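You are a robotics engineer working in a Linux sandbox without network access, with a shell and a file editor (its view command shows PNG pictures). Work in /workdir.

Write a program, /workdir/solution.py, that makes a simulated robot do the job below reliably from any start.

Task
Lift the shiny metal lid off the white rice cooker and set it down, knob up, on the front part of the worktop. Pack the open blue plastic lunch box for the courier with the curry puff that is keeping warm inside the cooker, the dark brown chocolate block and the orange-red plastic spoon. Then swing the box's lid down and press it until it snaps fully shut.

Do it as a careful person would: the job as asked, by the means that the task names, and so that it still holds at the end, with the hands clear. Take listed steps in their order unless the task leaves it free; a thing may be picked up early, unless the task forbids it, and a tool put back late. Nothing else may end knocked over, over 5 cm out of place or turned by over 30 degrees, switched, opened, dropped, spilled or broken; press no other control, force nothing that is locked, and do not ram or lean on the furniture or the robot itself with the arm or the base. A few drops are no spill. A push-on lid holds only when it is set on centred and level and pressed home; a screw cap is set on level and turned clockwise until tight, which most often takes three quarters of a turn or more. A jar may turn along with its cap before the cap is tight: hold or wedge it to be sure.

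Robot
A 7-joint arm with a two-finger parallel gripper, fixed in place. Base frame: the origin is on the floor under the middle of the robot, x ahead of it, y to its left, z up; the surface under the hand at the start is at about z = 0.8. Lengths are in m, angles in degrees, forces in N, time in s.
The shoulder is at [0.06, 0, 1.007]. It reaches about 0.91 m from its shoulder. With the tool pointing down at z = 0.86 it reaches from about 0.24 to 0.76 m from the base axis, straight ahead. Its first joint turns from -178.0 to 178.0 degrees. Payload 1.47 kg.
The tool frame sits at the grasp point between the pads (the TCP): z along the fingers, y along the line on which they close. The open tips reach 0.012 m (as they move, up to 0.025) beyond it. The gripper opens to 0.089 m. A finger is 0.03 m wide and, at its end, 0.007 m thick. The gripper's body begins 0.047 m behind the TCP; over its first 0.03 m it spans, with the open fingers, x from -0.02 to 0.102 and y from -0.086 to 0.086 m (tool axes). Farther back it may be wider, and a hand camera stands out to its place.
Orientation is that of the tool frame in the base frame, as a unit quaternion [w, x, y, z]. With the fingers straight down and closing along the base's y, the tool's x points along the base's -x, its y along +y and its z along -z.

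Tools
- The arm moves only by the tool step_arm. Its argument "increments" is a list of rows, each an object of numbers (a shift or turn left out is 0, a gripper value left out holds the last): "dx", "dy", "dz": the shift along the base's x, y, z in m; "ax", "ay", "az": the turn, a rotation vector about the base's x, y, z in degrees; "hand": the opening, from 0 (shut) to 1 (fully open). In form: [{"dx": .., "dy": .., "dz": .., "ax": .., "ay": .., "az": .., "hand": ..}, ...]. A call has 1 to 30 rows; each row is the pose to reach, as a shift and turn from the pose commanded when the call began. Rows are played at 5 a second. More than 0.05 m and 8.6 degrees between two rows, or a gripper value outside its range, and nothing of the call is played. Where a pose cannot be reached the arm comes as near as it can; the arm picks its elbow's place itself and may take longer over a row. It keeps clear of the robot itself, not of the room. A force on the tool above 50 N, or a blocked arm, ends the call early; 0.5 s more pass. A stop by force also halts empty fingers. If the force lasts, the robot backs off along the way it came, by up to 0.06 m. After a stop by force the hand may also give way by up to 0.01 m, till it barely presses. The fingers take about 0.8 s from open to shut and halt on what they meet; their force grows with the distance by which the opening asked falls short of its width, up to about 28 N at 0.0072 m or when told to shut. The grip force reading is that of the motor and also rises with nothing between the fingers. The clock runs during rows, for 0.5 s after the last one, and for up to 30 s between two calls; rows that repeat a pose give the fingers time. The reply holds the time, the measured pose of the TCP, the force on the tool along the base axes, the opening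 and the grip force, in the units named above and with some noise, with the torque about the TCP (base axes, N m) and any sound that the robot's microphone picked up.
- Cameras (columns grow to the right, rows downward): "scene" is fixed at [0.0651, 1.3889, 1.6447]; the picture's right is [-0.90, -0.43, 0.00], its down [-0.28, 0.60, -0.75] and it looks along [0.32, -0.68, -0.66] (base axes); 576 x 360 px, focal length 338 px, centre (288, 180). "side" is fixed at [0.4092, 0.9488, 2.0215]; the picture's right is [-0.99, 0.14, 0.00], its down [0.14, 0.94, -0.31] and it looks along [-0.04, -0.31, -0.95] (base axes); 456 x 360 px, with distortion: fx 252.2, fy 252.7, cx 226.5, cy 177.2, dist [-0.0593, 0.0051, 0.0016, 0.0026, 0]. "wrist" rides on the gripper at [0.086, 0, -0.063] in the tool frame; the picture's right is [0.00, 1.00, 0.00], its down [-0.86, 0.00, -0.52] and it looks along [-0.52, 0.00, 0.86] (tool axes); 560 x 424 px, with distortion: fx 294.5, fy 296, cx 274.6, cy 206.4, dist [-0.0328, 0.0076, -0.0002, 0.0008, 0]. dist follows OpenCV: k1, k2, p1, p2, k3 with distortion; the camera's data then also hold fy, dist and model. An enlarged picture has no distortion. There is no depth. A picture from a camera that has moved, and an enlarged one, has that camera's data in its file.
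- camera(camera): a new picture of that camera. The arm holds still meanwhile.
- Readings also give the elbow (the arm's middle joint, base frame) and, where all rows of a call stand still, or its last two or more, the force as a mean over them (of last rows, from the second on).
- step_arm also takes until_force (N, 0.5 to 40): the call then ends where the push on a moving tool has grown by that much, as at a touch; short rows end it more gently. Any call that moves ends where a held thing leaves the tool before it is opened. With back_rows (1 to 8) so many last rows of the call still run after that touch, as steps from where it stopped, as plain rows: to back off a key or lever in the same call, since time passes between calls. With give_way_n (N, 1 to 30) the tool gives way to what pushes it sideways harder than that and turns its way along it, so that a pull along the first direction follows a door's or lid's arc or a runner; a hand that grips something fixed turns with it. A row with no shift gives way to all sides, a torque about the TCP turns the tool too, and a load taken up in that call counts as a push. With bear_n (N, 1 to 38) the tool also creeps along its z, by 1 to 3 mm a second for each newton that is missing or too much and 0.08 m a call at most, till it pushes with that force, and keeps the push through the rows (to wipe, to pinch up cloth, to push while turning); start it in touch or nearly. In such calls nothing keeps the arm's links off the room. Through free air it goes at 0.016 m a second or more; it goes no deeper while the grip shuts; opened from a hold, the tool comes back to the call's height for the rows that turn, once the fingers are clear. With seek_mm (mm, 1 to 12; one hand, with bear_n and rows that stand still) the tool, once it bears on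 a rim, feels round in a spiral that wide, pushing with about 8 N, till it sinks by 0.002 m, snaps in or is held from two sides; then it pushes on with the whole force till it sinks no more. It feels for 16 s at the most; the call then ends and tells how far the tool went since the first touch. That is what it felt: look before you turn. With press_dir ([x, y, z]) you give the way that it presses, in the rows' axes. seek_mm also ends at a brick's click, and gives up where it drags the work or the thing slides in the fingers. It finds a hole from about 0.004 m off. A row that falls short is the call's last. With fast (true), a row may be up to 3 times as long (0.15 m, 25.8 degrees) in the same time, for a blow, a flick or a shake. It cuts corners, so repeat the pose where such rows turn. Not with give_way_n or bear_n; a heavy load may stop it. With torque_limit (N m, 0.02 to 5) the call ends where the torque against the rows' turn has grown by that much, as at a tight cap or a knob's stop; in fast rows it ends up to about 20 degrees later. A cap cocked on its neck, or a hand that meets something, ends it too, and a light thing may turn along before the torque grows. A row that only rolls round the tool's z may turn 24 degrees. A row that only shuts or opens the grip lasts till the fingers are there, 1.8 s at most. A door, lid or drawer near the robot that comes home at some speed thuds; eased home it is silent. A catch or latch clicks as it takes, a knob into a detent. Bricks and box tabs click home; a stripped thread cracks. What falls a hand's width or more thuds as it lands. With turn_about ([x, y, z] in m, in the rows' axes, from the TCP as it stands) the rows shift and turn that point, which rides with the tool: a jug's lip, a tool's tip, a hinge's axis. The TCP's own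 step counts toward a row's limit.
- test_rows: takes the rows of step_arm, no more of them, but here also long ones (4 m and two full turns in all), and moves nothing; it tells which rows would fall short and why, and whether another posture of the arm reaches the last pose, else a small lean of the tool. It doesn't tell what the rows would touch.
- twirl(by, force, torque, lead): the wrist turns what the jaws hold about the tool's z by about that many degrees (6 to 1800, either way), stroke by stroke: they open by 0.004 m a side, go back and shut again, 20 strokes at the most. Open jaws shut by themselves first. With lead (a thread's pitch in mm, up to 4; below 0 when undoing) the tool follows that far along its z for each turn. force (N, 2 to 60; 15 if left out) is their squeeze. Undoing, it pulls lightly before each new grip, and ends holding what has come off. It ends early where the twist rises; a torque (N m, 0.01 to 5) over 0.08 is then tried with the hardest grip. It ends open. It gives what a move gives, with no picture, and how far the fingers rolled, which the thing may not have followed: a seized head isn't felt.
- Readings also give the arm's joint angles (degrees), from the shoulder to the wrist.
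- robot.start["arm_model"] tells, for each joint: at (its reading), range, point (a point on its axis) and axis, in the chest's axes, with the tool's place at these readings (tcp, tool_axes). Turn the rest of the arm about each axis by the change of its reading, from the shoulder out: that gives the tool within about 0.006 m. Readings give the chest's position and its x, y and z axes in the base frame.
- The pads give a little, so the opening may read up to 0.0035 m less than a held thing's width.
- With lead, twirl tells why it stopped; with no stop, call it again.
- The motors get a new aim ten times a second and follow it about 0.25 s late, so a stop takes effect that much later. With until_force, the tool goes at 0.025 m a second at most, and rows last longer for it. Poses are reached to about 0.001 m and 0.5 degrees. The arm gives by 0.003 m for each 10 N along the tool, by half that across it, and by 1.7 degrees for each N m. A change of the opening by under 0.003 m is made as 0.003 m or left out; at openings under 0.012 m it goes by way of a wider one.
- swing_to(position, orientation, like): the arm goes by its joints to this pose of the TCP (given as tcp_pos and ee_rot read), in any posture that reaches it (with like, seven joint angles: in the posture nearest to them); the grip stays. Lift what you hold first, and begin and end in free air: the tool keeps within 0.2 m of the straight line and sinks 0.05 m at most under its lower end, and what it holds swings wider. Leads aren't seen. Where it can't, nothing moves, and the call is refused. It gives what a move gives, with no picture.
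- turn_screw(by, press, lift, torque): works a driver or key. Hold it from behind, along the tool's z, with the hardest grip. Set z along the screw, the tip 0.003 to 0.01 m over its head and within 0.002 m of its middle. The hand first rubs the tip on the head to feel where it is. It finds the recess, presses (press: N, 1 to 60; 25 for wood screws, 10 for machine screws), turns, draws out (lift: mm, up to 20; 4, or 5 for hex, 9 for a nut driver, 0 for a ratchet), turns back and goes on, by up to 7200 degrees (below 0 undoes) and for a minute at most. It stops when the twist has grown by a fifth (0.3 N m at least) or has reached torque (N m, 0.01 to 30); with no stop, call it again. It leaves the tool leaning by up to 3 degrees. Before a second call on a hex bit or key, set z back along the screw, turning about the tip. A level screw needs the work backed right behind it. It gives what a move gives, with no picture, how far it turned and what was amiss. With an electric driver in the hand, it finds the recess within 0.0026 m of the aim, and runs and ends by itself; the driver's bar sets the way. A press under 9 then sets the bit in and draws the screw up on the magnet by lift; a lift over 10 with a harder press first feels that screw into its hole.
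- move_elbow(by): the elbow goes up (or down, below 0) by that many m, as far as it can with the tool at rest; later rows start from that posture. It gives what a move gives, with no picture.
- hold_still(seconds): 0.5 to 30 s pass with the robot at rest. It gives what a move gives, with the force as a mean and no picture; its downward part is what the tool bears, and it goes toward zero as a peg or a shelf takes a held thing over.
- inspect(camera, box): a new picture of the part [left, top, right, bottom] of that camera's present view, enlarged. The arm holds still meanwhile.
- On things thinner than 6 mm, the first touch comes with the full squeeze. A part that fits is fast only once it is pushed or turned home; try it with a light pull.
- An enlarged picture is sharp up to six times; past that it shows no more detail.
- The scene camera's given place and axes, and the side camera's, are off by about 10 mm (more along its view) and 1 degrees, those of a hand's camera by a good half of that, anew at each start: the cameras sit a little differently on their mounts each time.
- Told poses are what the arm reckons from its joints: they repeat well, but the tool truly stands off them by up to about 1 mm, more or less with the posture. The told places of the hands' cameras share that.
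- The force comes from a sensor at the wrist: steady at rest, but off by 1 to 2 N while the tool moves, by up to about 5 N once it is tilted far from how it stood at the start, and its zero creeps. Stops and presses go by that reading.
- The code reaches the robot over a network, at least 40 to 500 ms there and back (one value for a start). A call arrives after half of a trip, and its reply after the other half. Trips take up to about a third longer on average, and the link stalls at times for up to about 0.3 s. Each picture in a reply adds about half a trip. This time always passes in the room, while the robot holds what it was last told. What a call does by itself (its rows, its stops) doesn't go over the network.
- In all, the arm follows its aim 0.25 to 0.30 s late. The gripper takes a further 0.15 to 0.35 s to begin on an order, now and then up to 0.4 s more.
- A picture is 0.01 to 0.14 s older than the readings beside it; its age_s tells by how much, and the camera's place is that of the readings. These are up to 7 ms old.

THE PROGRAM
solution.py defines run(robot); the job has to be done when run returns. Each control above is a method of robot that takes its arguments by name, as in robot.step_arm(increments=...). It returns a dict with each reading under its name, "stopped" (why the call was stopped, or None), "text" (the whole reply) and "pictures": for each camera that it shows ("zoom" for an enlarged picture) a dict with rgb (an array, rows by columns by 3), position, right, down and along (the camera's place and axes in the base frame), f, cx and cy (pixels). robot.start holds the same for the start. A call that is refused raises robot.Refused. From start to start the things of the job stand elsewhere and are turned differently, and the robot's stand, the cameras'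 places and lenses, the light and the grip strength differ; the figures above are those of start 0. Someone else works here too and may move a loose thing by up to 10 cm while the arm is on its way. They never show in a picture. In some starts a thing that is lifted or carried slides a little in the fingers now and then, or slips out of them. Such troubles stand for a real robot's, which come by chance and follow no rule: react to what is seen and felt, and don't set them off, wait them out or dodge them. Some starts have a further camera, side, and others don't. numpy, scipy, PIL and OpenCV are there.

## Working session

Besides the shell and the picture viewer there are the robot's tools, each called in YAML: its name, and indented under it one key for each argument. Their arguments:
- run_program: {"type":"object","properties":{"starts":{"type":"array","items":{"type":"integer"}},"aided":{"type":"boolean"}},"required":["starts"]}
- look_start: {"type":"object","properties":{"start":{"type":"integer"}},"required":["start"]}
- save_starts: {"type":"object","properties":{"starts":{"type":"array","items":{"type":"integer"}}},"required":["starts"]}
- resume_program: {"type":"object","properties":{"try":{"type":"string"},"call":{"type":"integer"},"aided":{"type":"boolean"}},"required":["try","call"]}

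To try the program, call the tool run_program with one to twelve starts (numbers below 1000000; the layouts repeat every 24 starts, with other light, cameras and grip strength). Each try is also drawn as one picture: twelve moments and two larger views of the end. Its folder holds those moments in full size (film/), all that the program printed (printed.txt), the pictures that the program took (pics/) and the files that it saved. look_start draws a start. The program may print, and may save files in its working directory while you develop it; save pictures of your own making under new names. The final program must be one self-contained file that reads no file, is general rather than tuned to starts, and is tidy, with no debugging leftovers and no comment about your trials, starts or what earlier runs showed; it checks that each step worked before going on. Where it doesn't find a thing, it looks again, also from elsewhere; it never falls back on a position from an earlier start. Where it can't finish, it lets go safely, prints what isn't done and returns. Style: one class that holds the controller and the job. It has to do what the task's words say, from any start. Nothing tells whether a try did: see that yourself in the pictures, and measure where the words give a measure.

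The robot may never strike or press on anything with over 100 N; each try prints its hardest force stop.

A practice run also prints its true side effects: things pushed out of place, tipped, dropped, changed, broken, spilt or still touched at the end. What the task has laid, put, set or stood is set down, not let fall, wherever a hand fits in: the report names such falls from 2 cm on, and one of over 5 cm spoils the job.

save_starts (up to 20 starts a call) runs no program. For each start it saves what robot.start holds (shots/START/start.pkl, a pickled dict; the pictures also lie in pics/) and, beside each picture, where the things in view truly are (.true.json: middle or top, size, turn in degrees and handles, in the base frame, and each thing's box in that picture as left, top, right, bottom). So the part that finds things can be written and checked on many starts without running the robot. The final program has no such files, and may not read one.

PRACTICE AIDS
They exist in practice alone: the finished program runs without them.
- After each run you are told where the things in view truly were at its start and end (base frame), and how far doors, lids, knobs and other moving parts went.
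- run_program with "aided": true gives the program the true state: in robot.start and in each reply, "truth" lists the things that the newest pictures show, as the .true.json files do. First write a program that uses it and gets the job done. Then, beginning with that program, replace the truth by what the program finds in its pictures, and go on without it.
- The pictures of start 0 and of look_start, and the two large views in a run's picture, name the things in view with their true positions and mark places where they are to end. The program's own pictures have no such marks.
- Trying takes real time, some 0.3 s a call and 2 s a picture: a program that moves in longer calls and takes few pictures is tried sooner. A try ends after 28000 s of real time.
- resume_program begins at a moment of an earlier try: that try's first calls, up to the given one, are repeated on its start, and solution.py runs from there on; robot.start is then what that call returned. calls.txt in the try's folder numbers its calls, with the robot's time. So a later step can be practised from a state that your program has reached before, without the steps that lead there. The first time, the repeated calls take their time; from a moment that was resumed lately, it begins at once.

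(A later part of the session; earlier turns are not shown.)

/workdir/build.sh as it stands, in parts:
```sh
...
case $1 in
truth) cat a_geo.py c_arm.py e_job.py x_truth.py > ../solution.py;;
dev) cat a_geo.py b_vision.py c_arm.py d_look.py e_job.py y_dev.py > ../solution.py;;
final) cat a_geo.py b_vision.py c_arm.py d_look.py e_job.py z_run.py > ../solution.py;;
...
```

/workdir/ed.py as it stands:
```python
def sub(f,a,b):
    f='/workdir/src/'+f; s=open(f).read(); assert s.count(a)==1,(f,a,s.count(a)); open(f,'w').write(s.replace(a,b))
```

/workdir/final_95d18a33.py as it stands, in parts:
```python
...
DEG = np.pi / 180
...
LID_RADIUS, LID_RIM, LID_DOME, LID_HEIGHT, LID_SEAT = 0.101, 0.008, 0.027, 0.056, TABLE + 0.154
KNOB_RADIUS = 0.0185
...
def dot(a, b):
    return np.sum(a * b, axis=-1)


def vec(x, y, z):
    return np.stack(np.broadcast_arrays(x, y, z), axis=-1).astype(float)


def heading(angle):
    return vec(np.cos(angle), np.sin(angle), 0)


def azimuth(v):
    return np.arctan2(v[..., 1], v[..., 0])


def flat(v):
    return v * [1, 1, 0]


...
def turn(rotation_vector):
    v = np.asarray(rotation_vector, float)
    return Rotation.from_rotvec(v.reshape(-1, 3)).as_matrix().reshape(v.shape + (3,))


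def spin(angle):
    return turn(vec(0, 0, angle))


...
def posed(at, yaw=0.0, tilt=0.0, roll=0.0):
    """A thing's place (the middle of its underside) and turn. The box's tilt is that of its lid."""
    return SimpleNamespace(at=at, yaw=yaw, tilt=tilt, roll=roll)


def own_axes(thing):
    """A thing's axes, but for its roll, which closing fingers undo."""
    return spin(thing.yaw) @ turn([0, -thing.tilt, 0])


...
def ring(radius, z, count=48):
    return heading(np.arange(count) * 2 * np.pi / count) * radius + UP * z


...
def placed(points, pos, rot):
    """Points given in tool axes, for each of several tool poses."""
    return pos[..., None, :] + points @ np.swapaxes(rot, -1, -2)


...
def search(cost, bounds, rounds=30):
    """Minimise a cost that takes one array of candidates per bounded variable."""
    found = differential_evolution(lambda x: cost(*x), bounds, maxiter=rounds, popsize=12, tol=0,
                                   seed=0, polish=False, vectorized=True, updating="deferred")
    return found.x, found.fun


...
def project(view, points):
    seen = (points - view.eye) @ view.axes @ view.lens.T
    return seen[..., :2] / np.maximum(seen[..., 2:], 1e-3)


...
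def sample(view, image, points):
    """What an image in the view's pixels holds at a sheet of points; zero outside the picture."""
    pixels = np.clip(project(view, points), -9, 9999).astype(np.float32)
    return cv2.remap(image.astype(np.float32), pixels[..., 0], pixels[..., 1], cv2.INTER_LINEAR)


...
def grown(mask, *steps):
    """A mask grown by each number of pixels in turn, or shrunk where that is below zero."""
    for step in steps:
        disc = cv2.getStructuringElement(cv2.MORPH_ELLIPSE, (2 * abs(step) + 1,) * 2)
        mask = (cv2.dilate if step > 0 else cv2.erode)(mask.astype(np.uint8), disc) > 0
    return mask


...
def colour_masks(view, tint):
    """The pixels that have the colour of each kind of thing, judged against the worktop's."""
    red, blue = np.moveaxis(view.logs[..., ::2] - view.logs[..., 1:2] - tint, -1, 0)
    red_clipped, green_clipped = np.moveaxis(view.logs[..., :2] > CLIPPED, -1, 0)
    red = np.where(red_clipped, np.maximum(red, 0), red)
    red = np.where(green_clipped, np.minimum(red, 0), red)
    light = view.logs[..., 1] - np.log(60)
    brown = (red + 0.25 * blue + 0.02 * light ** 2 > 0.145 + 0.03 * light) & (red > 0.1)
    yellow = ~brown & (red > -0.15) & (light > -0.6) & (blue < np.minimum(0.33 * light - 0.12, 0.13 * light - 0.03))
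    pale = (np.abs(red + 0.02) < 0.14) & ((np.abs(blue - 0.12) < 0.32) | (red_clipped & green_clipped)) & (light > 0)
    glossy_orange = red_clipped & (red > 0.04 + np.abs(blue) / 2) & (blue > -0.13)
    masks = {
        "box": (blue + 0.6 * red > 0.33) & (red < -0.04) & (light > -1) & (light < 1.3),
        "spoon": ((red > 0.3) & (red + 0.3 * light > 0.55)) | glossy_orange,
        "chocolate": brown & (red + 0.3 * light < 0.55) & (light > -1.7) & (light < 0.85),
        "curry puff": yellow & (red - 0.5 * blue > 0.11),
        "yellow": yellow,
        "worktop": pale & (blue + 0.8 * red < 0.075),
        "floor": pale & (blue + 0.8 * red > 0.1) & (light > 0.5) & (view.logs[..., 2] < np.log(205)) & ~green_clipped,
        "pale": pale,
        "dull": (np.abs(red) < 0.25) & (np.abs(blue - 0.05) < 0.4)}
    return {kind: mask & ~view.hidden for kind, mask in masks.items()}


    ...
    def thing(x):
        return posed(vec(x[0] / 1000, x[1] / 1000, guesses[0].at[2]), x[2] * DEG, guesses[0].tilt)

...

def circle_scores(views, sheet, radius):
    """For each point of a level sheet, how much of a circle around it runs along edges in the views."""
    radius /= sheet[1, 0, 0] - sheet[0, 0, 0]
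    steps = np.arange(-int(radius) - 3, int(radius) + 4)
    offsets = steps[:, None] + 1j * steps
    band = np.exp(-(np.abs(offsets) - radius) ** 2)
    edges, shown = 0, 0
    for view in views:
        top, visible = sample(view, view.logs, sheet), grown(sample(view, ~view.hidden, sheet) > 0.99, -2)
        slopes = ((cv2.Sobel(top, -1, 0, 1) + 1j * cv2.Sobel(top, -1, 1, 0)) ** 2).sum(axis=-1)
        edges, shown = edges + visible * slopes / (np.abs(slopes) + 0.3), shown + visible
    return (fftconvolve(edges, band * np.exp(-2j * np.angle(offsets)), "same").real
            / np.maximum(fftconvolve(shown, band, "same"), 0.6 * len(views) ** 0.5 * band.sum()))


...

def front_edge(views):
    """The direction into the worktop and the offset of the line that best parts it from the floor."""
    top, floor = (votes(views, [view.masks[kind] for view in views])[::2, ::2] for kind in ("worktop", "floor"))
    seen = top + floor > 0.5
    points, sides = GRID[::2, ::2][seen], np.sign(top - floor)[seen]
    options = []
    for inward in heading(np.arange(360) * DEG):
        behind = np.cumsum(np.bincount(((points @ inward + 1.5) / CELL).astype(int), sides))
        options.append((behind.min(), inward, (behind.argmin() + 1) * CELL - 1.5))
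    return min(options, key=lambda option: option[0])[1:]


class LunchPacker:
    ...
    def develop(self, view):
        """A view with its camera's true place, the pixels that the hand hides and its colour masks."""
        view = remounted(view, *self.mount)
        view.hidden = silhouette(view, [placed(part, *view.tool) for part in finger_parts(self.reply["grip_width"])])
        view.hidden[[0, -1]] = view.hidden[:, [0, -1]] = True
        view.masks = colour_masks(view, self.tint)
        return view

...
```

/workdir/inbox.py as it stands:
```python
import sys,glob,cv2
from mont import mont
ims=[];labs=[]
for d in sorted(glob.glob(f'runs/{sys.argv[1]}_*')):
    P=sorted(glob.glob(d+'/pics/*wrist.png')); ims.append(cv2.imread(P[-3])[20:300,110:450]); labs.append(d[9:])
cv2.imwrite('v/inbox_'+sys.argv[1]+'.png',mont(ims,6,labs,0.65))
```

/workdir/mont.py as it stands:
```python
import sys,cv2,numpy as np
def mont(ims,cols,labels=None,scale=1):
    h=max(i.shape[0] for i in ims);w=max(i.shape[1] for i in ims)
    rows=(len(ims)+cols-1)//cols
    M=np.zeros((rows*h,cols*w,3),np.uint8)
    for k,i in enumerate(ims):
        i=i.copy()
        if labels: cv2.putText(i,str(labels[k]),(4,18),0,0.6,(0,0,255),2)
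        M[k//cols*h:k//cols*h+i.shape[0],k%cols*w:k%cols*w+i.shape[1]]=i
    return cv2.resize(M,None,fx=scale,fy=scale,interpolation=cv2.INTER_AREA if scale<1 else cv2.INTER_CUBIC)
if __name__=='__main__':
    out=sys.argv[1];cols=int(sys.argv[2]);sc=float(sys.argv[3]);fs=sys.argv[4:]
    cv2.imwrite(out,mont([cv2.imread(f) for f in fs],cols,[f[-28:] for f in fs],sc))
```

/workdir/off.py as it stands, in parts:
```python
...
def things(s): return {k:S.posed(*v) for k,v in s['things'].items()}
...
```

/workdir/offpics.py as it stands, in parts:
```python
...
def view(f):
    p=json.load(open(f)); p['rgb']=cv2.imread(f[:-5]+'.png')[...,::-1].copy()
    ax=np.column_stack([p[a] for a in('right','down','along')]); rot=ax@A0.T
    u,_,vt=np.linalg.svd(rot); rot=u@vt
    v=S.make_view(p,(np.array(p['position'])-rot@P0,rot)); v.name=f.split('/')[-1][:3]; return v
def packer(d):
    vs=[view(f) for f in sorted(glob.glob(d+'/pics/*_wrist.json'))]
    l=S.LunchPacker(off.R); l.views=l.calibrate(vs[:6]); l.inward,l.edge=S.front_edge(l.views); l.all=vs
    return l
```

run_program:
  starts: [191,192,193,194,195,196,197,198,199,320,321,322]

```text
start 191: the program ran to its end; ended at 293 s after 115 calls; force stops 0; side effects: none; picture: runs/049_start191/film.png
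truly, at the start (base frame, m): rice cooker lid middle [0.74, 0.295, 0.982], turned -135.0 degrees; worktop top [0.45, 0.63, 0.8], turned -180.0 degrees; lunch box top [0.422, 0.148, 0.804], turned -173.0 degrees; chocolate block middle [0.448, 0.548, 0.81], turned -72.0 degrees; soup spoon middle [0.404, 0.671, 0.803], turned 41.0 degrees; lunch box lid middle [0.436, 0.037, 0.91], turned to 105.0 degrees (shut 0.0, open 105.0); lunch box middle [0.422, 0.148, 0.821], turned -173.0 degrees
truly, at the end (base frame, m): rice cooker lid middle [0.401, 0.396, 0.828], turned -134.0 degrees; worktop top [0.45, 0.63, 0.8], turned -180.0 degrees; lunch box top [0.421, 0.145, 0.804], turned -171.0 degrees; chocolate block middle [0.466, 0.174, 0.814], turned -143.0 degrees; soup spoon middle [0.431, 0.117, 0.807], turned 14.0 degrees; lunch box lid middle [0.42, 0.147, 0.867], turned to -0.0 degrees (shut 0.0, open 105.0); mixer whisk middle [0.597, 0.05, 1.078], turned to -0.0 degrees (shut 0.0, open 360.0); lunch box middle [0.421, 0.145, 0.821], turned -171.0 degrees; cook lever middle [0.648, 0.387, 0.871], turned to -0.0 degrees (shut 0.0, open 16.0); rice cooker pot middle [0.74, 0.295, 0.899], turned -135.0 degrees; rice cooker middle [0.737, 0.298, 0.875], turned -135.0 degrees; rice cooker cord middle [0.736, 0.179, 0.812]; water temperature dial middle [0.405, -0.19, 1.165], turned to 0.0 degrees (shut 0.0, open 240.0); mixer head middle [0.779, 0.05, 1.142], turned to 52.0 degrees (shut 0.0, open 52.0); stand mixer middle [0.7, 0.05, 0.924], turned -90.0 degrees; dispenser tap middle [0.452, -0.19, 1.231], turned to 0.0 degrees (shut 0.0, open 60.0)
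truly, parts that move: lunch box lid turns from 0 (shut) to 105 (open) degrees: 105 at the start, -0 to 105 on the way, -0 at the end; mixer whisk turns from 0 (shut) to 360 (open) degrees: -0 at the start, -0 to -0 on the way, -0 at the end; water temperature dial turns from 0 (shut) to 240 (open) degrees: 0 at the start, 0 to 0 on the way, 0 at the end; dispenser tap turns from 0 (shut) to 60 (open) degrees: 0 at the start, 0 to 0 on the way, 0 at the end; mixer head turns from 0 (shut) to 52 (open) degrees: 52 at the start, 52 to 52 on the way, 52 at the end; cook lever turns from 0 (shut) to 16 (open) degrees: -0 at the start, -0 to -0 on the way, -0 at the end; cutlery unit top drawer slides from 0 (shut) to 380 (open) mm: 0 at the start, 0 to 0 on the way, 0 at the end; pot cupboard left door turns from 0 (shut) to 92 (open) degrees: 0 at the start, 0 to 0 on the way, 0 at the end
The lunch box is packed and shut.

start 192: the program ran to its end; ended at 379 s after 166 calls; force stops 0; side effects: none; picture: runs/049_start192/film.png
truly, at the start (base frame, m): rice cooker lid middle [0.69, 0.295, 0.982], turned -135.0 degrees; worktop top [0.4, 0.63, 0.8], turned 180.0 degrees; lunch box top [0.315, 0.314, 0.804], turned -126.0 degrees; chocolate block middle [0.273, 0.489, 0.81], turned -83.0 degrees; soup spoon middle [0.311, 0.701, 0.803], turned -48.0 degrees; lunch box lid middle [0.405, 0.248, 0.91], turned to 105.0 degrees (shut 0.0, open 105.0); lunch box middle [0.315, 0.314, 0.821], turned -126.0 degrees
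truly, at the end (base frame, m): rice cooker lid middle [0.458, 0.506, 0.828], turned -110.0 degrees; worktop top [0.4, 0.63, 0.8], turned 180.0 degrees; lunch box top [0.319, 0.313, 0.804], turned -126.0 degrees; chocolate block middle [0.272, 0.284, 0.814], turned 101.0 degrees; soup spoon middle [0.332, 0.291, 0.807], turned 43.0 degrees; lunch box lid middle [0.317, 0.314, 0.867], turned to -0.0 degrees (shut 0.0, open 105.0); lunch box middle [0.319, 0.313, 0.821], turned -126.0 degrees; cook lever middle [0.598, 0.387, 0.871], turned to -0.0 degrees (shut 0.0, open 16.0); mixer whisk middle [0.547, 0.05, 1.078], turned to -0.0 degrees (shut 0.0, open 360.0); rice cooker pot middle [0.69, 0.296, 0.899], turned -134.0 degrees
truly, parts that move: lunch box lid turns from 0 (shut) to 105 (open) degrees: 105 at the start, -0 to 105 on the way, -0 at the end; mixer whisk turns from 0 (shut) to 360 (open) degrees: -0 at the start, -0 to -0 on the way, -0 at the end; water temperature dial turns from 0 (shut) to 240 (open) degrees: 0 at the start, 0 to 0 on the way, 0 at the end; dispenser tap turns from 0 (shut) to 60 (open) degrees: 0 at the start, 0 to 0 on the way, 0 at the end; mixer head turns from 0 (shut) to 52 (open) degrees: 52 at the start, 52 to 52 on the way, 52 at the end; cook lever turns from 0 (shut) to 16 (open) degrees: -0 at the start, -0 to -0 on the way, -0 at the end; pot cupboard right door turns from 0 (shut) to 92 (open) degrees: 0 at the start, 0 to 0 on the way, 0 at the end; cutlery unit top drawer slides from 0 (shut) to 380 (open) mm: 0 at the start, 0 to 0 on the way, 0 at the end
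pack: lost the curry puff
pack: lost the curry puff
pack: the hand met something over the curry puff
The lunch box is packed and shut.

start 193: the program ran to its end; ended at 326 s after 127 calls; force stops 0; side effects: none; picture: runs/049_start193/film.png
truly, at the start (base frame, m): rice cooker lid middle [0.668, 0.378, 0.982], turned -90.0 degrees; worktop top [0.226, 0.41, 0.8], turned -135.0 degrees; lunch box top [0.491, 0.027, 0.804], turned -172.0 degrees; chocolate block middle [0.264, 0.286, 0.81], turned -31.0 degrees; soup spoon middle [0.182, 0.409, 0.803], turned 118.0 degrees; lunch box lid middle [0.506, -0.084, 0.91], turned to 105.0 degrees (shut 0.0, open 105.0); mango middle [0.349, 0.599, 0.888], turned -115.0 degrees; mango middle [0.289, 0.612, 0.842], turned -47.0 degrees
truly, at the end (base frame, m): rice cooker lid middle [0.036, 0.605, 0.828], turned -75.0 degrees; worktop top [0.226, 0.41, 0.8], turned -135.0 degrees; lunch box top [0.492, 0.027, 0.804], turned -172.0 degrees; chocolate block middle [0.438, 0.039, 0.814], turned -60.0 degrees; soup spoon middle [0.494, -0.001, 0.807], turned 6.0 degrees; lunch box lid middle [0.491, 0.029, 0.867], turned to -0.0 degrees (shut 0.0, open 105.0); lunch box middle [0.492, 0.027, 0.821], turned -172.0 degrees; mixer whisk middle [0.74, 0.104, 1.078], turned to -0.0 degrees (shut 0.0, open 360.0); cook lever middle [0.538, 0.378, 0.871], turned to -0.0 degrees (shut 0.0, open 16.0); rice cooker pot middle [0.668, 0.378, 0.899], turned -90.0 degrees; rice cooker middle [0.664, 0.378, 0.875], turned -90.0 degrees; rice cooker cord middle [0.748, 0.294, 0.812]; water temperature dial middle [0.774, -0.201, 1.165], turned to 0.0 degrees (shut 0.0, open 240.0); mixer head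 middle [0.869, 0.233, 1.142], turned to 52.0 degrees (shut 0.0, open 52.0); stand mixer middle [0.813, 0.177, 0.924], turned -45.0 degrees; dispenser tap middle [0.807, -0.168, 1.231], turned to 0.0 degrees (shut 0.0, open 60.0)
truly, parts that move: lunch box lid turns from 0 (shut) to 105 (open) degrees: 105 at the start, -0 to 105 on the way, -0 at the end; mixer whisk turns from 0 (shut) to 360 (open) degrees: -0 at the start, -0 to -0 on the way, -0 at the end; cook lever turns from 0 (shut) to 16 (open) degrees: -0 at the start, -0 to -0 on the way, -0 at the end; mixer head turns from 0 (shut) to 52 (open) degrees: 52 at the start, 52 to 52 on the way, 52 at the end; cutlery unit top drawer slides from 0 (shut) to 380 (open) mm: 0 at the start, 0 to 0 on the way, 0 at the end; water temperature dial turns from 0 (shut) to 240 (open) degrees: 0 at the start, 0 to 0 on the way, 0 at the end; pot cupboard right door turns from 0 (shut) to 92 (open) degrees: 0 at the start, 0 to 0 on the way, 0 at the end; pot cupboard left door turns from 0 (shut) to 92 (open) degrees: 0 at the start, 0 to 0 on the way, 0 at the end
The lunch box is packed and shut.

start 194: the program ran to its end; ended at 351 s after 136 calls; force stops 0; side effects: none; picture: runs/049_start194/film.png
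truly, at the start (base frame, m): rice cooker lid middle [0.69, 0.295, 0.982], turned -135.0 degrees; worktop top [0.4, 0.63, 0.8], turned 180.0 degrees; lunch box top [0.328, 0.328, 0.804], turned -96.0 degrees; chocolate block middle [0.496, 0.509, 0.81], turned 113.0 degrees; soup spoon middle [0.314, 0.553, 0.803], turned 43.0 degrees; lunch box lid middle [0.439, 0.315, 0.91], turned to 105.0 degrees (shut 0.0, open 105.0)
truly, at the end (base frame, m): rice cooker lid middle [0.348, 0.739, 0.828], turned -47.0 degrees; worktop top [0.4, 0.63, 0.8], turned 180.0 degrees; lunch box top [0.329, 0.329, 0.804], turned -96.0 degrees; chocolate block middle [0.302, 0.281, 0.814], turned -55.0 degrees; soup spoon middle [0.356, 0.326, 0.807], turned 83.0 degrees; lunch box lid middle [0.327, 0.329, 0.867], turned to -0.0 degrees (shut 0.0, open 105.0); lunch box middle [0.329, 0.329, 0.821], turned -96.0 degrees; cook lever middle [0.598, 0.387, 0.871], turned to -0.0 degrees (shut 0.0, open 16.0); mixer whisk middle [0.547, 0.05, 1.078], turned to -0.0 degrees (shut 0.0, open 360.0); rice cooker pot middle [0.69, 0.295, 0.899], turned -135.0 degrees
truly, parts that move: lunch box lid turns from 0 (shut) to 105 (open) degrees: 105 at the start, -0 to 105 on the way, -0 at the end; mixer whisk turns from 0 (shut) to 360 (open) degrees: -0 at the start, -0 to -0 on the way, -0 at the end; water temperature dial turns from 0 (shut) to 240 (open) degrees: 0 at the start, 0 to 0 on the way, 0 at the end; dispenser tap turns from 0 (shut) to 60 (open) degrees: 0 at the start, 0 to 0 on the way, 0 at the end; mixer head turns from 0 (shut) to 52 (open) degrees: 52 at the start, 52 to 52 on the way, 52 at the end; cook lever turns from 0 (shut) to 16 (open) degrees: -0 at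 the start, -0 to -0 on the way, -0 at the end; pot cupboard right door turns from 0 (shut) to 92 (open) degrees: 0 at the start, 0 to 0 on the way, 0 at the end
The lunch box is packed and shut.

start 195: the program ran to its end; ended at 368 s after 137 calls; force stops 0; side effects: none; picture: runs/049_start195/film.png
truly, at the start (base frame, m): rice cooker lid middle [0.661, -0.315, 0.982], turned 180.0 degrees; worktop top [0.693, 0.127, 0.8], turned 135.0 degrees; lunch box top [0.305, -0.206, 0.804], turned -74.0 degrees; chocolate block middle [0.655, 0.228, 0.81], turned -141.0 degrees; soup spoon middle [0.453, -0.083, 0.803], turned 172.0 degrees; lunch box lid middle [0.412, -0.175, 0.91], turned to 105.0 degrees (shut 0.0, open 105.0); mixer whisk middle [0.387, -0.387, 1.078], turned to -0.0 degrees (shut 0.0, open 360.0); lunch box middle [0.305, -0.206, 0.821], turned -74.0 degrees; cook lever middle [0.661, -0.185, 0.871], turned to -0.0 degrees (shut 0.0, open 16.0); water temperature dial middle [0.081, -0.421, 1.165], turned to 0.0 degrees (shut 0.0, open 240.0); mixer head middle [0.516, -0.516, 1.142], turned to 52.0 degrees (shut 0.0, open 52.0); rice cooker pot middle [0.661, -0.315, 0.899], turned 180.0 degrees; rice cooker middle [0.661, -0.31, 0.875], turned 180.0 degrees
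truly, at the end (base frame, m): rice cooker lid middle [0.611, 0.03, 0.828], turned -129.0 degrees; worktop top [0.693, 0.127, 0.8], turned 135.0 degrees; lunch box top [0.306, -0.206, 0.804], turned -74.0 degrees; chocolate block middle [0.299, -0.26, 0.814], turned 42.0 degrees; soup spoon middle [0.333, -0.198, 0.807], turned -75.0 degrees; lunch box lid middle [0.303, -0.207, 0.867], turned to -0.0 degrees (shut 0.0, open 105.0); mixer whisk middle [0.387, -0.387, 1.078], turned to -0.0 degrees (shut 0.0, open 360.0); lunch box middle [0.306, -0.206, 0.821], turned -74.0 degrees; water temperature dial middle [0.081, -0.421, 1.165], turned to 0.0 degrees (shut 0.0, open 240.0); mixer head middle [0.516, -0.516, 1.142], turned to 52.0 degrees (shut 0.0, open 52.0); stand mixer middle [0.46, -0.46, 0.924], turned -135.0 degrees; rice cooker cord middle [0.576, -0.394, 0.812]; cook lever middle [0.661, -0.185, 0.871], turned to -0.0 degrees (shut 0.0, open 16.0); rice cooker pot middle [0.661, -0.315, 0.899], turned 180.0 degrees
truly, parts that move: lunch box lid turns from 0 (shut) to 105 (open) degrees: 105 at the start, -0 to 105 on the way, -0 at the end; mixer whisk turns from 0 (shut) to 360 (open) degrees: -0 at the start, -0 to -0 on the way, -0 at the end; cook lever turns from 0 (shut) to 16 (open) degrees: -0 at the start, -0 to -0 on the way, -0 at the end; water temperature dial turns from 0 (shut) to 240 (open) degrees: 0 at the start, 0 to 0 on the way, 0 at the end; mixer head turns from 0 (shut) to 52 (open) degrees: 52 at the start, 52 to 52 on the way, 52 at the end; cutlery unit top drawer slides from 0 (shut) to 380 (open) mm: 0 at the start, 0 to 0 on the way, 0 at the end; pot cupboard left door turns from 0 (shut) to 92 (open) degrees: 0 at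 the start, 0 to 0 on the way, 0 at the end; pot cupboard right door turns from 0 (shut) to 92 (open) degrees: 0 at the start, 0 to 0 on the way, 0 at the end
The lunch box is packed and shut.

start 196: the program ran to its end; ended at 289 s after 125 calls; force stops 0; side effects: none; picture: runs/049_start196/film.png
truly, at the start (base frame, m): rice cooker lid middle [0.69, 0.245, 0.982], turned -135.0 degrees; worktop top [0.4, 0.58, 0.8], turned 180.0 degrees; lunch box top [0.369, 0.251, 0.804], turned 158.0 degrees; chocolate block middle [0.56, 0.466, 0.81], turned -108.0 degrees; soup spoon middle [0.282, 0.578, 0.803], turned 61.0 degrees; lunch box lid middle [0.328, 0.147, 0.91], turned to 105.0 degrees (shut 0.0, open 105.0); mixer whisk middle [0.547, 0.0, 1.078], turned to -0.0 degrees (shut 0.0, open 360.0); lunch box middle [0.369, 0.251, 0.821], turned 158.0 degrees; cook lever middle [0.598, 0.337, 0.871], turned to -0.0 degrees (shut 0.0, open 16.0); canister lid middle [0.735, 0.44, 1.045], turned 180.0 degrees; mixer head middle [0.729, 0.0, 1.142], turned to 52.0 degrees (shut 0.0, open 52.0); rice cooker pot middle [0.69, 0.245, 0.899], turned -135.0 degrees
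truly, at the end (base frame, m): rice cooker lid middle [0.38, 0.448, 0.828], turned -81.0 degrees; worktop top [0.4, 0.58, 0.8], turned 180.0 degrees; lunch box top [0.369, 0.251, 0.804], turned 158.0 degrees; chocolate block middle [0.423, 0.251, 0.814], turned 120.0 degrees; soup spoon middle [0.36, 0.227, 0.807], turned 159.0 degrees; lunch box lid middle [0.37, 0.254, 0.867], turned to -0.0 degrees (shut 0.0, open 105.0); lunch box middle [0.369, 0.251, 0.821], turned 158.0 degrees; cook lever middle [0.598, 0.337, 0.871], turned to -0.0 degrees (shut 0.0, open 16.0); mixer whisk middle [0.547, 0.0, 1.078], turned to -0.0 degrees (shut 0.0, open 360.0); rice cooker pot middle [0.69, 0.245, 0.899], turned -135.0 degrees; rice cooker middle [0.687, 0.248, 0.875], turned -135.0 degrees; canister lid middle [0.735, 0.44, 1.045], turned 180.0 degrees; green canister middle [0.735, 0.44, 0.92], turned 180.0 degrees; rice cooker cord middle [0.686, 0.129, 0.812]; mango middle [0.629, 0.584, 0.837], turned 165.0 degrees; mango middle [0.62, 0.627, 0.888], turned -160.0 degrees
truly, parts that move: lunch box lid turns from 0 (shut) to 105 (open) degrees: 105 at the start, -0 to 105 on the way, -0 at the end; mixer whisk turns from 0 (shut) to 360 (open) degrees: -0 at the start, -0 to -0 on the way, -0 at the end; cook lever turns from 0 (shut) to 16 (open) degrees: -0 at the start, -0 to -0 on the way, -0 at the end; mixer head turns from 0 (shut) to 52 (open) degrees: 52 at the start, 52 to 52 on the way, 52 at the end; water temperature dial turns from 0 (shut) to 240 (open) degrees: 0 at the start, 0 to 0 on the way, 0 at the end; pot cupboard right door turns from 0 (shut) to 92 (open) degrees: 0 at the start, 0 to 0 on the way, 0 at the end; pot cupboard left door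 turns from 0 (shut) to 92 (open) degrees: 0 at the start, 0 to 0 on the way, 0 at the end; cutlery unit top drawer slides from 0 (shut) to 380 (open) mm: 0 at the start, 0 to 0 on the way, 0 at the end
The lunch box is packed and shut.

start 197: the program ran to its end; ended at 334 s after 154 calls; force stops 0; side effects: none; picture: runs/049_start197/film.png
truly, at the start (base frame, m): rice cooker lid middle [0.74, 0.245, 0.982], turned -135.0 degrees; worktop top [0.45, 0.58, 0.8], turned 180.0 degrees; lunch box top [0.367, 0.22, 0.804], turned -134.0 degrees; chocolate block middle [0.359, 0.402, 0.81], turned 62.0 degrees; soup spoon middle [0.361, 0.548, 0.803], turned -179.0 degrees; lunch box lid middle [0.447, 0.142, 0.91], turned to 105.0 degrees (shut 0.0, open 105.0); mixer whisk middle [0.597, 0.0, 1.078], turned to -0.0 degrees (shut 0.0, open 360.0); lunch box middle [0.367, 0.22, 0.821], turned -134.0 degrees; cook lever middle [0.648, 0.337, 0.871], turned to -0.0 degrees (shut 0.0, open 16.0)
truly, at the end (base frame, m): rice cooker lid middle [0.4, 0.72, 0.828], turned -70.0 degrees; worktop top [0.45, 0.58, 0.8], turned 180.0 degrees; lunch box top [0.368, 0.221, 0.804], turned -134.0 degrees; chocolate block middle [0.387, 0.272, 0.814], turned 150.0 degrees; soup spoon middle [0.386, 0.207, 0.807], turned -126.0 degrees; lunch box lid middle [0.366, 0.222, 0.867], turned to -0.0 degrees (shut 0.0, open 105.0); lunch box middle [0.368, 0.221, 0.821], turned -134.0 degrees; mixer whisk middle [0.597, 0.0, 1.078], turned to -0.0 degrees (shut 0.0, open 360.0); cook lever middle [0.648, 0.337, 0.871], turned to -0.0 degrees (shut 0.0, open 16.0); rice cooker pot middle [0.74, 0.245, 0.899], turned -135.0 degrees; rice cooker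 middle [0.737, 0.248, 0.875], turned -135.0 degrees
truly, parts that move: lunch box lid turns from 0 (shut) to 105 (open) degrees: 105 at the start, -0 to 105 on the way, -0 at the end; mixer whisk turns from 0 (shut) to 360 (open) degrees: -0 at the start, -0 to -0 on the way, -0 at the end; cook lever turns from 0 (shut) to 16 (open) degrees: -0 at the start, -0 to -0 on the way, -0 at the end; water temperature dial turns from 0 (shut) to 240 (open) degrees: 0 at the start, 0 to 0 on the way, 0 at the end; dispenser tap turns from 0 (shut) to 60 (open) degrees: 0 at the start, 0 to 0 on the way, 0 at the end; mixer head turns from 0 (shut) to 52 (open) degrees: 52 at the start, 52 to 52 on the way, 52 at the end; pot cupboard left door turns from 0 (shut) to 92 (open) degrees: 0 at the start, 0 to 0 on the way, 0 at the end; cutlery unit top drawer slides from 0 (shut) to 380 (open) mm: 0 at the start, 0 to 0 on the way, 0 at the end
pack: lost the curry puff
pack: stopped in row 12: the held thing left the tool; the commanded pose is now the measured one
The lunch box is packed and shut.

start 198: the program ran to its end; ended at 313 s after 132 calls; force stops 0; side effects: none; picture: runs/049_start198/film.png
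truly, at the start (base frame, m): rice cooker lid middle [0.69, -0.155, 0.982], turned -135.0 degrees; worktop top [0.4, 0.18, 0.8], turned 180.0 degrees; lunch box top [0.368, -0.279, 0.804], turned -71.0 degrees; chocolate block middle [0.368, 0.083, 0.81], turned -78.0 degrees; soup spoon middle [0.342, 0.207, 0.803], turned 159.0 degrees; lunch box lid middle [0.474, -0.243, 0.91], turned to 105.0 degrees (shut 0.0, open 105.0); mango middle [0.62, 0.226, 0.888], turned -160.0 degrees; mango middle [0.587, 0.279, 0.842], turned -92.0 degrees; blue basin middle [0.625, 0.255, 0.849], turned 180.0 degrees; canister lid middle [0.735, 0.04, 1.045], turned 180.0 degrees; mango middle [0.629, 0.184, 0.837], turned 165.0 degrees; mango middle [0.661, 0.288, 0.842], turned -83.0 degrees; white pepper jar middle [0.83, 0.18, 1.117], turned -117.0 degrees; pink salt jar middle [0.845, 0.255, 1.117], turned -130.0 degrees; paprika jar middle [0.83, 0.13, 1.102], turned -125.0 degrees; sea salt jar middle [0.83, 0.075, 1.117], turned -115.0 degrees
truly, at the end (base frame, m): rice cooker lid middle [0.391, 0.411, 0.828], turned -50.0 degrees; worktop top [0.4, 0.18, 0.8], turned 180.0 degrees; lunch box top [0.37, -0.28, 0.804], turned -71.0 degrees; chocolate block middle [0.334, -0.24, 0.814], turned -14.0 degrees; soup spoon middle [0.396, -0.272, 0.807], turned -71.0 degrees; lunch box lid middle [0.367, -0.281, 0.867], turned to -0.0 degrees (shut 0.0, open 105.0); lunch box middle [0.37, -0.28, 0.821], turned -71.0 degrees; mixer whisk middle [0.547, -0.4, 1.078], turned to -0.0 degrees (shut 0.0, open 360.0); water temperature dial middle [0.355, -0.64, 1.165], turned to 0.0 degrees (shut 0.0, open 240.0); dispenser tap middle [0.402, -0.64, 1.231], turned to 0.0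 degrees (shut 0.0, open 60.0); cook lever middle [0.598, -0.063, 0.871], turned to -0.0 degrees (shut 0.0, open 16.0); rice cooker pot middle [0.69, -0.155, 0.899], turned -135.0 degrees; mixer head middle [0.729, -0.4, 1.142], turned to 52.0 degrees (shut 0.0, open 52.0); rice cooker cord middle [0.686, -0.272, 0.812]; rice cooker middle [0.687, -0.152, 0.875], turned -135.0 degrees; stand mixer middle [0.65, -0.4, 0.924], turned -90.0 degrees
truly, parts that move: lunch box lid turns from 0 (shut) to 105 (open) degrees: 105 at the start, -0 to 105 on the way, -0 at the end; mixer whisk turns from 0 (shut) to 360 (open) degrees: -0 at the start, -0 to -0 on the way, -0 at the end; cook lever turns from 0 (shut) to 16 (open) degrees: -0 at the start, -0 to -0 on the way, -0 at the end; pot cupboard left door turns from 0 (shut) to 92 (open) degrees: 0 at the start, 0 to 0 on the way, 0 at the end; cutlery unit top drawer slides from 0 (shut) to 380 (open) mm: 0 at the start, 0 to 0 on the way, 0 at the end; water temperature dial turns from 0 (shut) to 240 (open) degrees: 0 at the start, 0 to 0 on the way, 0 at the end; mixer speed dial turns from 0 (shut) to 120 (open) degrees: 0 at the start, 0 to 0 on the way, 0 at the end; pot cupboard right door turns from 0 (shut) to 92 (open) degrees: 0 at the start, 0 to 0 on the way, 0 at the end
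The lunch box is packed and shut.

start 199: the program ran to its end; ended at 292 s after 127 calls; force stops 0; side effects: none; picture: runs/049_start199/film.png
truly, at the start (base frame, m): rice cooker lid middle [0.74, 0.245, 0.982], turned -135.0 degrees; worktop top [0.45, 0.58, 0.8], turned 180.0 degrees; lunch box top [0.388, 0.178, 0.804], turned -84.0 degrees; chocolate block middle [0.467, 0.386, 0.81], turned -13.0 degrees; soup spoon middle [0.369, 0.615, 0.803], turned -76.0 degrees; lunch box lid middle [0.499, 0.189, 0.91], turned to 105.0 degrees (shut 0.0, open 105.0); water temperature dial middle [0.405, -0.24, 1.165], turned to 0.0 degrees (shut 0.0, open 240.0); dispenser tap middle [0.452, -0.24, 1.231], turned to 0.0 degrees (shut 0.0, open 60.0); mixer whisk middle [0.597, 0.0, 1.078], turned to -0.0 degrees (shut 0.0, open 360.0)
truly, at the end (base frame, m): rice cooker lid middle [0.33, 0.398, 0.828], turned -54.0 degrees; worktop top [0.45, 0.58, 0.8], turned 180.0 degrees; lunch box top [0.39, 0.179, 0.804], turned -84.0 degrees; chocolate block middle [0.363, 0.225, 0.814], turned 53.0 degrees; soup spoon middle [0.418, 0.181, 0.807], turned 100.0 degrees; lunch box lid middle [0.387, 0.179, 0.867], turned to -0.0 degrees (shut 0.0, open 105.0); lunch box middle [0.39, 0.179, 0.821], turned -84.0 degrees; mixer whisk middle [0.597, 0.0, 1.078], turned to -0.0 degrees (shut 0.0, open 360.0); cook lever middle [0.648, 0.337, 0.871], turned to -0.0 degrees (shut 0.0, open 16.0); rice cooker pot middle [0.74, 0.245, 0.899], turned -135.0 degrees; rice cooker middle [0.737, 0.248, 0.875], turned -135.0 degrees
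truly, parts that move: lunch box lid turns from 0 (shut) to 105 (open) degrees: 105 at the start, -0 to 105 on the way, -0 at the end; water temperature dial turns from 0 (shut) to 240 (open) degrees: 0 at the start, 0 to 0 on the way, 0 at the end; dispenser tap turns from 0 (shut) to 60 (open) degrees: 0 at the start, 0 to 0 on the way, 0 at the end; mixer whisk turns from 0 (shut) to 360 (open) degrees: -0 at the start, -0 to -0 on the way, -0 at the end; mixer head turns from 0 (shut) to 52 (open) degrees: 52 at the start, 52 to 52 on the way, 52 at the end; cook lever turns from 0 (shut) to 16 (open) degrees: -0 at the start, -0 to -0 on the way, -0 at the end; pot cupboard right door turns from 0 (shut) to 92 (open) degrees: 0 at the start, 0 to 0 on the way, 0 at the end; cutlery unit top drawer slides from 0 (shut) to 380 (open) mm: 0 at the start, 0 to 0 on the way, 0 at the end
The lunch box is packed and shut.

start 320: the program ran to its end; ended at 300 s after 122 calls; force stops 0; side effects: none; picture: runs/049_start320/film.png
truly, at the start (base frame, m): rice cooker lid middle [0.69, 0.195, 0.982], turned -135.0 degrees; worktop top [0.4, 0.53, 0.8], turned 180.0 degrees; lunch box top [0.368, 0.102, 0.804], turned 7.0 degrees; chocolate block middle [0.432, 0.362, 0.81], turned -73.0 degrees; soup spoon middle [0.447, 0.541, 0.803], turned 84.0 degrees; lunch box lid middle [0.355, 0.213, 0.91], turned to 105.0 degrees (shut 0.0, open 105.0); cook lever middle [0.598, 0.287, 0.871], turned to -0.0 degrees (shut 0.0, open 16.0); canister lid middle [0.735, 0.39, 1.045], turned 180.0 degrees; mango middle [0.621, 0.576, 0.888], turned -160.0 degrees; lunch box middle [0.368, 0.102, 0.821], turned 7.0 degrees
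truly, at the end (base frame, m): rice cooker lid middle [0.35, 0.74, 0.828], turned -63.0 degrees; worktop top [0.4, 0.53, 0.8], turned 180.0 degrees; lunch box top [0.369, 0.103, 0.804], turned 7.0 degrees; chocolate block middle [0.421, 0.088, 0.814], turned -60.0 degrees; soup spoon middle [0.367, 0.13, 0.807], turned -173.0 degrees; lunch box lid middle [0.369, 0.1, 0.867], turned to -0.0 degrees (shut 0.0, open 105.0); mixer whisk middle [0.547, -0.05, 1.078], turned to -0.0 degrees (shut 0.0, open 360.0); lunch box middle [0.369, 0.103, 0.821], turned 7.0 degrees; water temperature dial middle [0.355, -0.29, 1.165], turned to 0.0 degrees (shut 0.0, open 240.0); cook lever middle [0.598, 0.287, 0.871], turned to -0.0 degrees (shut 0.0, open 16.0); mixer head middle [0.729, -0.05, 1.142], turned to 52.0 degrees (shut 0.0, open 52.0); rice cooker pot middle [0.69, 0.195, 0.899], turned -135.0 degrees; dispenser tap middle [0.402, -0.29, 1.231], turned to 0.0 degrees (shut 0.0, open 60.0); rice cooker cord middle [0.686, 0.078, 0.812]; rice cooker middle [0.687, 0.198, 0.875], turned -135.0 degrees; stand mixer middle [0.65, -0.05, 0.924], turned -90.0 degrees
truly, parts that move: lunch box lid turns from 0 (shut) to 105 (open) degrees: 105 at the start, -0 to 105 on the way, -0 at the end; cook lever turns from 0 (shut) to 16 (open) degrees: -0 at the start, -0 to -0 on the way, -0 at the end; mixer whisk turns from 0 (shut) to 360 (open) degrees: -0 at the start, -0 to -0 on the way, -0 at the end; mixer head turns from 0 (shut) to 52 (open) degrees: 52 at the start, 52 to 52 on the way, 52 at the end; dispenser tap turns from 0 (shut) to 60 (open) degrees: 0 at the start, 0 to 0 on the way, 0 at the end; water temperature dial turns from 0 (shut) to 240 (open)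 degrees: 0 at the start, 0 to 0 on the way, 0 at the end; pot cupboard left door turns from 0 (shut) to 92 (open) degrees: 0 at the start, 0 to 0 on the way, 0 at the end; cutlery unit top drawer slides from 0 (shut) to 380 (open) mm: 0 at the start, 0 to 0 on the way, 0 at the end
The lunch box is packed and shut.

start 321: the program ran to its end; ended at 278 s after 121 calls; force stops 0; side effects: none; picture: runs/049_start321/film.png
truly, at the start (base frame, m): rice cooker lid middle [0.69, 0.245, 0.982], turned -135.0 degrees; worktop top [0.4, 0.58, 0.8], turned 180.0 degrees; lunch box top [0.306, 0.241, 0.804], turned 87.0 degrees; chocolate block middle [0.538, 0.481, 0.81], turned 0.0 degrees; soup spoon middle [0.397, 0.575, 0.803], turned -43.0 degrees; lunch box lid middle [0.194, 0.246, 0.91], turned to 105.0 degrees (shut 0.0, open 105.0); lunch box middle [0.306, 0.241, 0.821], turned 87.0 degrees
truly, at the end (base frame, m): rice cooker lid middle [0.349, 0.746, 0.828], turned -68.0 degrees; worktop top [0.4, 0.58, 0.8], turned 180.0 degrees; lunch box top [0.306, 0.241, 0.804], turned 87.0 degrees; chocolate block middle [0.322, 0.191, 0.814], turned -30.0 degrees; soup spoon middle [0.278, 0.24, 0.807], turned 88.0 degrees; lunch box lid middle [0.309, 0.241, 0.867], turned to -0.0 degrees (shut 0.0, open 105.0); lunch box middle [0.306, 0.241, 0.821], turned 87.0 degrees; mixer whisk middle [0.547, 0.0, 1.078], turned to -0.0 degrees (shut 0.0, open 360.0); cook lever middle [0.598, 0.337, 0.871], turned to -0.0 degrees (shut 0.0, open 16.0); rice cooker pot middle [0.69, 0.245, 0.899], turned -135.0 degrees; rice cooker middle [0.687, 0.248, 0.875], turned -135.0 degrees; rice cooker cord middle [0.686, 0.128, 0.812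]; canister lid middle [0.735, 0.44, 1.045], turned 180.0 degrees
truly, parts that move: lunch box lid turns from 0 (shut) to 105 (open) degrees: 105 at the start, -0 to 105 on the way, -0 at the end; mixer whisk turns from 0 (shut) to 360 (open) degrees: -0 at the start, -0 to -0 on the way, -0 at the end; water temperature dial turns from 0 (shut) to 240 (open) degrees: 0 at the start, 0 to 0 on the way, 0 at the end; dispenser tap turns from 0 (shut) to 60 (open) degrees: 0 at the start, 0 to 0 on the way, 0 at the end; cook lever turns from 0 (shut) to 16 (open) degrees: -0 at the start, -0 to -0 on the way, -0 at the end; mixer head turns from 0 (shut) to 52 (open) degrees: 52 at the start, 52 to 52 on the way, 52 at the end
The lunch box is packed and shut.

start 322: the program ran to its end; ended at 304 s after 127 calls; force stops 0; side effects: none; picture: runs/049_start322/film.png
truly, at the start (base frame, m): rice cooker lid middle [0.74, 0.245, 0.982], turned -135.0 degrees; worktop top [0.45, 0.58, 0.8], turned 180.0 degrees; lunch box top [0.402, 0.173, 0.804], turned -122.0 degrees; chocolate block middle [0.402, 0.392, 0.81], turned 76.0 degrees; soup spoon middle [0.351, 0.621, 0.803], turned 54.0 degrees; lunch box lid middle [0.497, 0.114, 0.91], turned to 105.0 degrees (shut 0.0, open 105.0)
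truly, at the end (base frame, m): rice cooker lid middle [0.46, 0.526, 0.828], turned -127.0 degrees; worktop top [0.45, 0.58, 0.8], turned 180.0 degrees; lunch box top [0.404, 0.173, 0.804], turned -122.0 degrees; chocolate block middle [0.414, 0.227, 0.814], turned -17.0 degrees; soup spoon middle [0.429, 0.159, 0.807], turned 60.0 degrees; lunch box lid middle [0.402, 0.175, 0.867], turned to -0.0 degrees (shut 0.0, open 105.0); lunch box middle [0.404, 0.173, 0.821], turned -122.0 degrees; mixer whisk middle [0.597, 0.0, 1.078], turned to -0.0 degrees (shut 0.0, open 360.0); cook lever middle [0.648, 0.337, 0.871], turned to -0.0 degrees (shut 0.0, open 16.0); rice cooker pot middle [0.74, 0.245, 0.899], turned -135.0 degrees; rice cooker middle [0.737, 0.248, 0.875], turned -135.0 degrees; rice cooker cord middle [0.736, 0.129, 0.812]
truly, parts that move: lunch box lid turns from 0 (shut) to 105 (open) degrees: 105 at the start, -0 to 105 on the way, -0 at the end; mixer whisk turns from 0 (shut) to 360 (open) degrees: -0 at the start, -0 to -0 on the way, -0 at the end; water temperature dial turns from 0 (shut) to 240 (open) degrees: 0 at the start, 0 to 0 on the way, 0 at the end; dispenser tap turns from 0 (shut) to 60 (open) degrees: 0 at the start, 0 to 0 on the way, 0 at the end; mixer head turns from 0 (shut) to 52 (open) degrees: 52 at the start, 52 to 52 on the way, 52 at the end; cook lever turns from 0 (shut) to 16 (open) degrees: -0 at the start, -0 to -0 on the way, -0 at the end; cutlery unit top drawer slides from 0 (shut) to 380 (open) mm: 0 at the start, 0 to 0 on the way, 0 at the end; pot cupboard right door turns from 0 (shut) to 92 (open) degrees: 0 at the start, 0 to 0 on the way, 0 at the end
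The lunch box is packed and shut.
```

```bash
cd /workdir; python3 inbox.py 049
```

```text
(no output)
```

View /workdir/v/inbox_049.png

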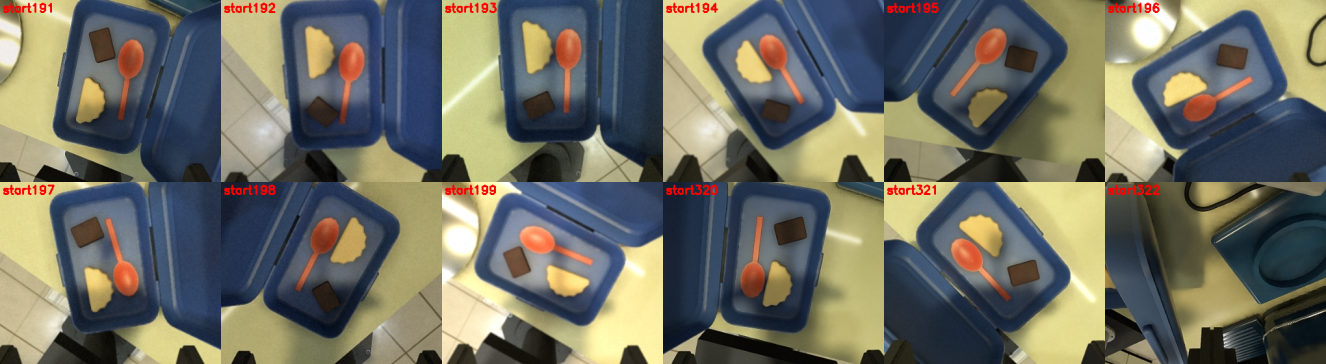

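```bash
cd /workdir && rm -rf src_95d18a33 && cp -r src src_95d18a33 && python3 - <<'E'
from ed import sub
sub('b_vision.py','''def circle_scores(views, sheet, radius):''','''def edge_field(image):
    """For each pixel, a complex number up to one in size, at twice the angle across the edge there."""
    slopes = ((cv2.Sobel(image, -1, 0, 1) + 1j * cv2.Sobel(image, -1, 1, 0)) ** 2).sum(axis=-1)
    return slopes / (np.abs(slopes) + 0.3)


def circle_scores(views, sheet, radius):''')
sub('b_vision.py','''        top, visible = sample(view, view.logs, sheet), grown(sample(view, ~view.hidden, sheet) > 0.99, -2)
        slopes = ((cv2.Sobel(top, -1, 0, 1) + 1j * cv2.Sobel(top, -1, 1, 0)) ** 2).sum(axis=-1)
        edges, shown = edges + visible * slopes / (np.abs(slopes) + 0.3), shown + visible
''','''        visible = grown(sample(view, ~view.hidden, sheet) > 0.99, -2)
        edges, shown = edges + visible * edge_field(sample(view, view.logs, sheet)), shown + visible
''')
sub('b_vision.py','''def front_edge(views):''','''def fit_leaning_lid(view, cooker, bearing):
    """The lid on its edge against the cooker near this bearing, scored by how well knob and rim show."""
    edges = edge_field(view.logs) * ~grown(view.hidden, 2)
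    edges = cv2.GaussianBlur(np.dstack([edges.real, edges.imag]), (0, 0), 1)
    head = np.vstack([ring(KNOB_RADIUS - 0.003, LID_HEIGHT - drop, 12) for drop in (0.002, 0.009)])
    halo = ring(KNOB_RADIUS + 0.007, 0, 24) @ view.axes.T

    def lid(side, distance, skew, tilt):
        return posed(cooker + heading(side) * distance[..., None] + vec(0, 0, LID_RADIUS * np.sin(tilt)),
                     side + np.pi + skew, tilt)

    def shown(thing):
        knob, rim = (placed(points, thing.at, own_axes(thing)) for points in (head, ring(LID_RADIUS, LID_RIM)))
        on_knob, around = (sample(view, view.masks["knob"], points).mean(axis=-1)
                           for points in (knob, knob.mean(axis=1, keepdims=True) + halo))
        way = np.gradient(project(view, rim) @ [1j, 1], axis=-1)
        return on_knob - around, -(sample(view, edges, rim) @ [1, 1j] * np.conj(way) / way).real.mean(axis=-1)

    bounds = [(bearing - 0.25, bearing + 0.25), (0.11, 0.19), (-0.45, 0.45), (45 * DEG, 88 * DEG)]
    best = search(lambda *x: -np.dot([1, 2], shown(lid(*x))), bounds, 80)[0]
    found, (knob, rim) = lid(*best), shown(lid(*best[:, None]))
    found.score, found.shown = min(knob[0], 2.2 * rim[0]), 1.0
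    found.parts = knob[0], rim[0]
    return found


def front_edge(views):''')
sub('b_vision.py','''        "yellow": yellow,''','''        "knob": light < 0.1,
        "yellow": yellow,''')
sub('a_geo.py','return spin(thing.yaw) @ turn([0, -thing.tilt, 0])','return spin(thing.yaw) @ turn(vec(0, -thing.tilt, 0))')
E
./build.sh dev
cat > t_lean.py <<'E'
import sys,time,numpy as np,cv2,off,offpics,solution as S
from multiprocessing import Pool
T={'048_start167':[0.591,0.332,0.903],'048_start168':[0.571,0.41,0.899],'048_start178':[0.624,0.357,0.9],'047_start181':[0.542,0.267,0.903]}
def fit(l,v):
    c=S.flat(l.things['cooker'].at)+S.UP*S.TABLE
    return max((S.fit_leaning_lid(v,c,S.azimuth(-l.inward)+a*S.DEG) for a in (-50,-25,0,25,50)),key=lambda m:m.score)
def one(d):
    if d.startswith('047'):
        l=offpics.packer('runs/'+d); l.things['cooker']=S.posed(np.array([0.69,0.295,0.95])); vs=[v for v in l.all if v.name in('043','045','056','064')]; l.reply={'grip_width':0.089}
    else:
        l=off.packer('runs/'+d); l.things=off.things(l.sh[-1]); vs=[off.view(s) for s in l.sh[-2:]]; l.reply={'grip_width':0.089}
    out=[]
    for v in vs:
        v=l.develop(v); t=time.time(); m=fit(l,v); ax=S.own_axes(m)
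        err=np.round((m.at+ax[:,2]*0.028-T[d])*1000) if d in T else None
        im=v.rgb.astype(np.uint8)[...,::-1].copy()
        for pts in (S.ring(S.LID_RADIUS,S.LID_RIM),S.ring(S.KNOB_RADIUS,S.LID_HEIGHT-0.005,16)):
            for p in S.project(v,S.placed(pts,m.at,ax)): cv2.circle(im,tuple(int(x) for x in p),1,(0,0,255),-1)
        print(d,np.round(m.parts,2),'tilt',round(m.tilt/S.DEG),'yaw',round(m.yaw/S.DEG),err,'%.1fs'%(time.time()-t),flush=True)
        if d in T: out.append(cv2.resize(im,None,fx=.55,fy=.55,interpolation=cv2.INTER_AREA))
    return out
if __name__=='__main__':
    with Pool(2) as p: ims=sum(p.map(one,list(T)+['048_start%d'%s for s in (169,170,171,172,173,174,175,176,177)],1),[])
    cv2.imwrite('v/lean.png',np.vstack([np.hstack(ims[:5]),np.hstack(ims[5:10])]))
E
python3 t_lean.py | sort
```

```text
047_start181 [0.58 0.46] tilt 73 yaw 0 [1. 2. 2.] 0.4s
047_start181 [0.75 0.13] tilt 73 yaw 2 [2. 1. 2.] 0.4s
047_start181 [0.81 0.15] tilt 74 yaw 1 [3. 2. 2.] 0.4s
047_start181 [0.85 0.36] tilt 77 yaw 1 [1. 2. 2.] 0.4s
048_start167 [0.5  0.24] tilt 72 yaw 1 [-38. -81.   2.] 0.4s
048_start167 [0.65 0.55] tilt 71 yaw -8 [ 2. -0.  2.] 0.4s
048_start168 [0.86 0.48] tilt 63 yaw -44 [-2.  2.  4.] 0.4s
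048_start168 [0.88 0.2 ] tilt 62 yaw -43 [-1.  0.  3.] 0.4s
048_start169 [0.17 0.14] tilt 58 yaw 38 None 0.4s
048_start169 [0.69 0.13] tilt 68 yaw 72 None 0.4s
048_start170 [0.41 0.54] tilt 82 yaw 78 None 0.4s
048_start170 [0.45 0.24] tilt 83 yaw -2 None 0.4s
048_start171 [0.62 0.31] tilt 52 yaw 380 None 0.4s
048_start171 [0.83 0.08] tilt 69 yaw 307 None 0.4s
048_start172 [0.11 0.68] tilt 78 yaw 81 None 0.4s
048_start172 [0.45 0.26] tilt 53 yaw 8 None 0.4s
048_start173 [0.56 0.24] tilt 66 yaw 55 None 0.4s
048_start173 [0.59 0.33] tilt 58 yaw 31 None 0.4s
048_start174 [0.45 0.38] tilt 70 yaw 74 None 0.4s
048_start174 [0.96 0.34] tilt 86 yaw -32 None 0.4s
048_start175 [0.53 0.4 ] tilt 64 yaw 72 None 0.4s
048_start175 [0.65 0.17] tilt 85 yaw 0 None 0.4s
048_start176 [0.12 0.12] tilt 85 yaw -33 None 0.4s
048_start176 [0.59 0.42] tilt 65 yaw 72 None 0.5s
048_start177 [0.48 0.53] tilt 78 yaw 78 None 0.5s
048_start177 [0.71 0.17] tilt 61 yaw 70 None 0.5s
048_start178 [0.38 0.15] tilt 78 yaw -12 [-73. -83.   5.] 0.4s
048_start178 [0.91 0.32] tilt 70 yaw -47 [ 1. -1.  4.] 0.4s
```

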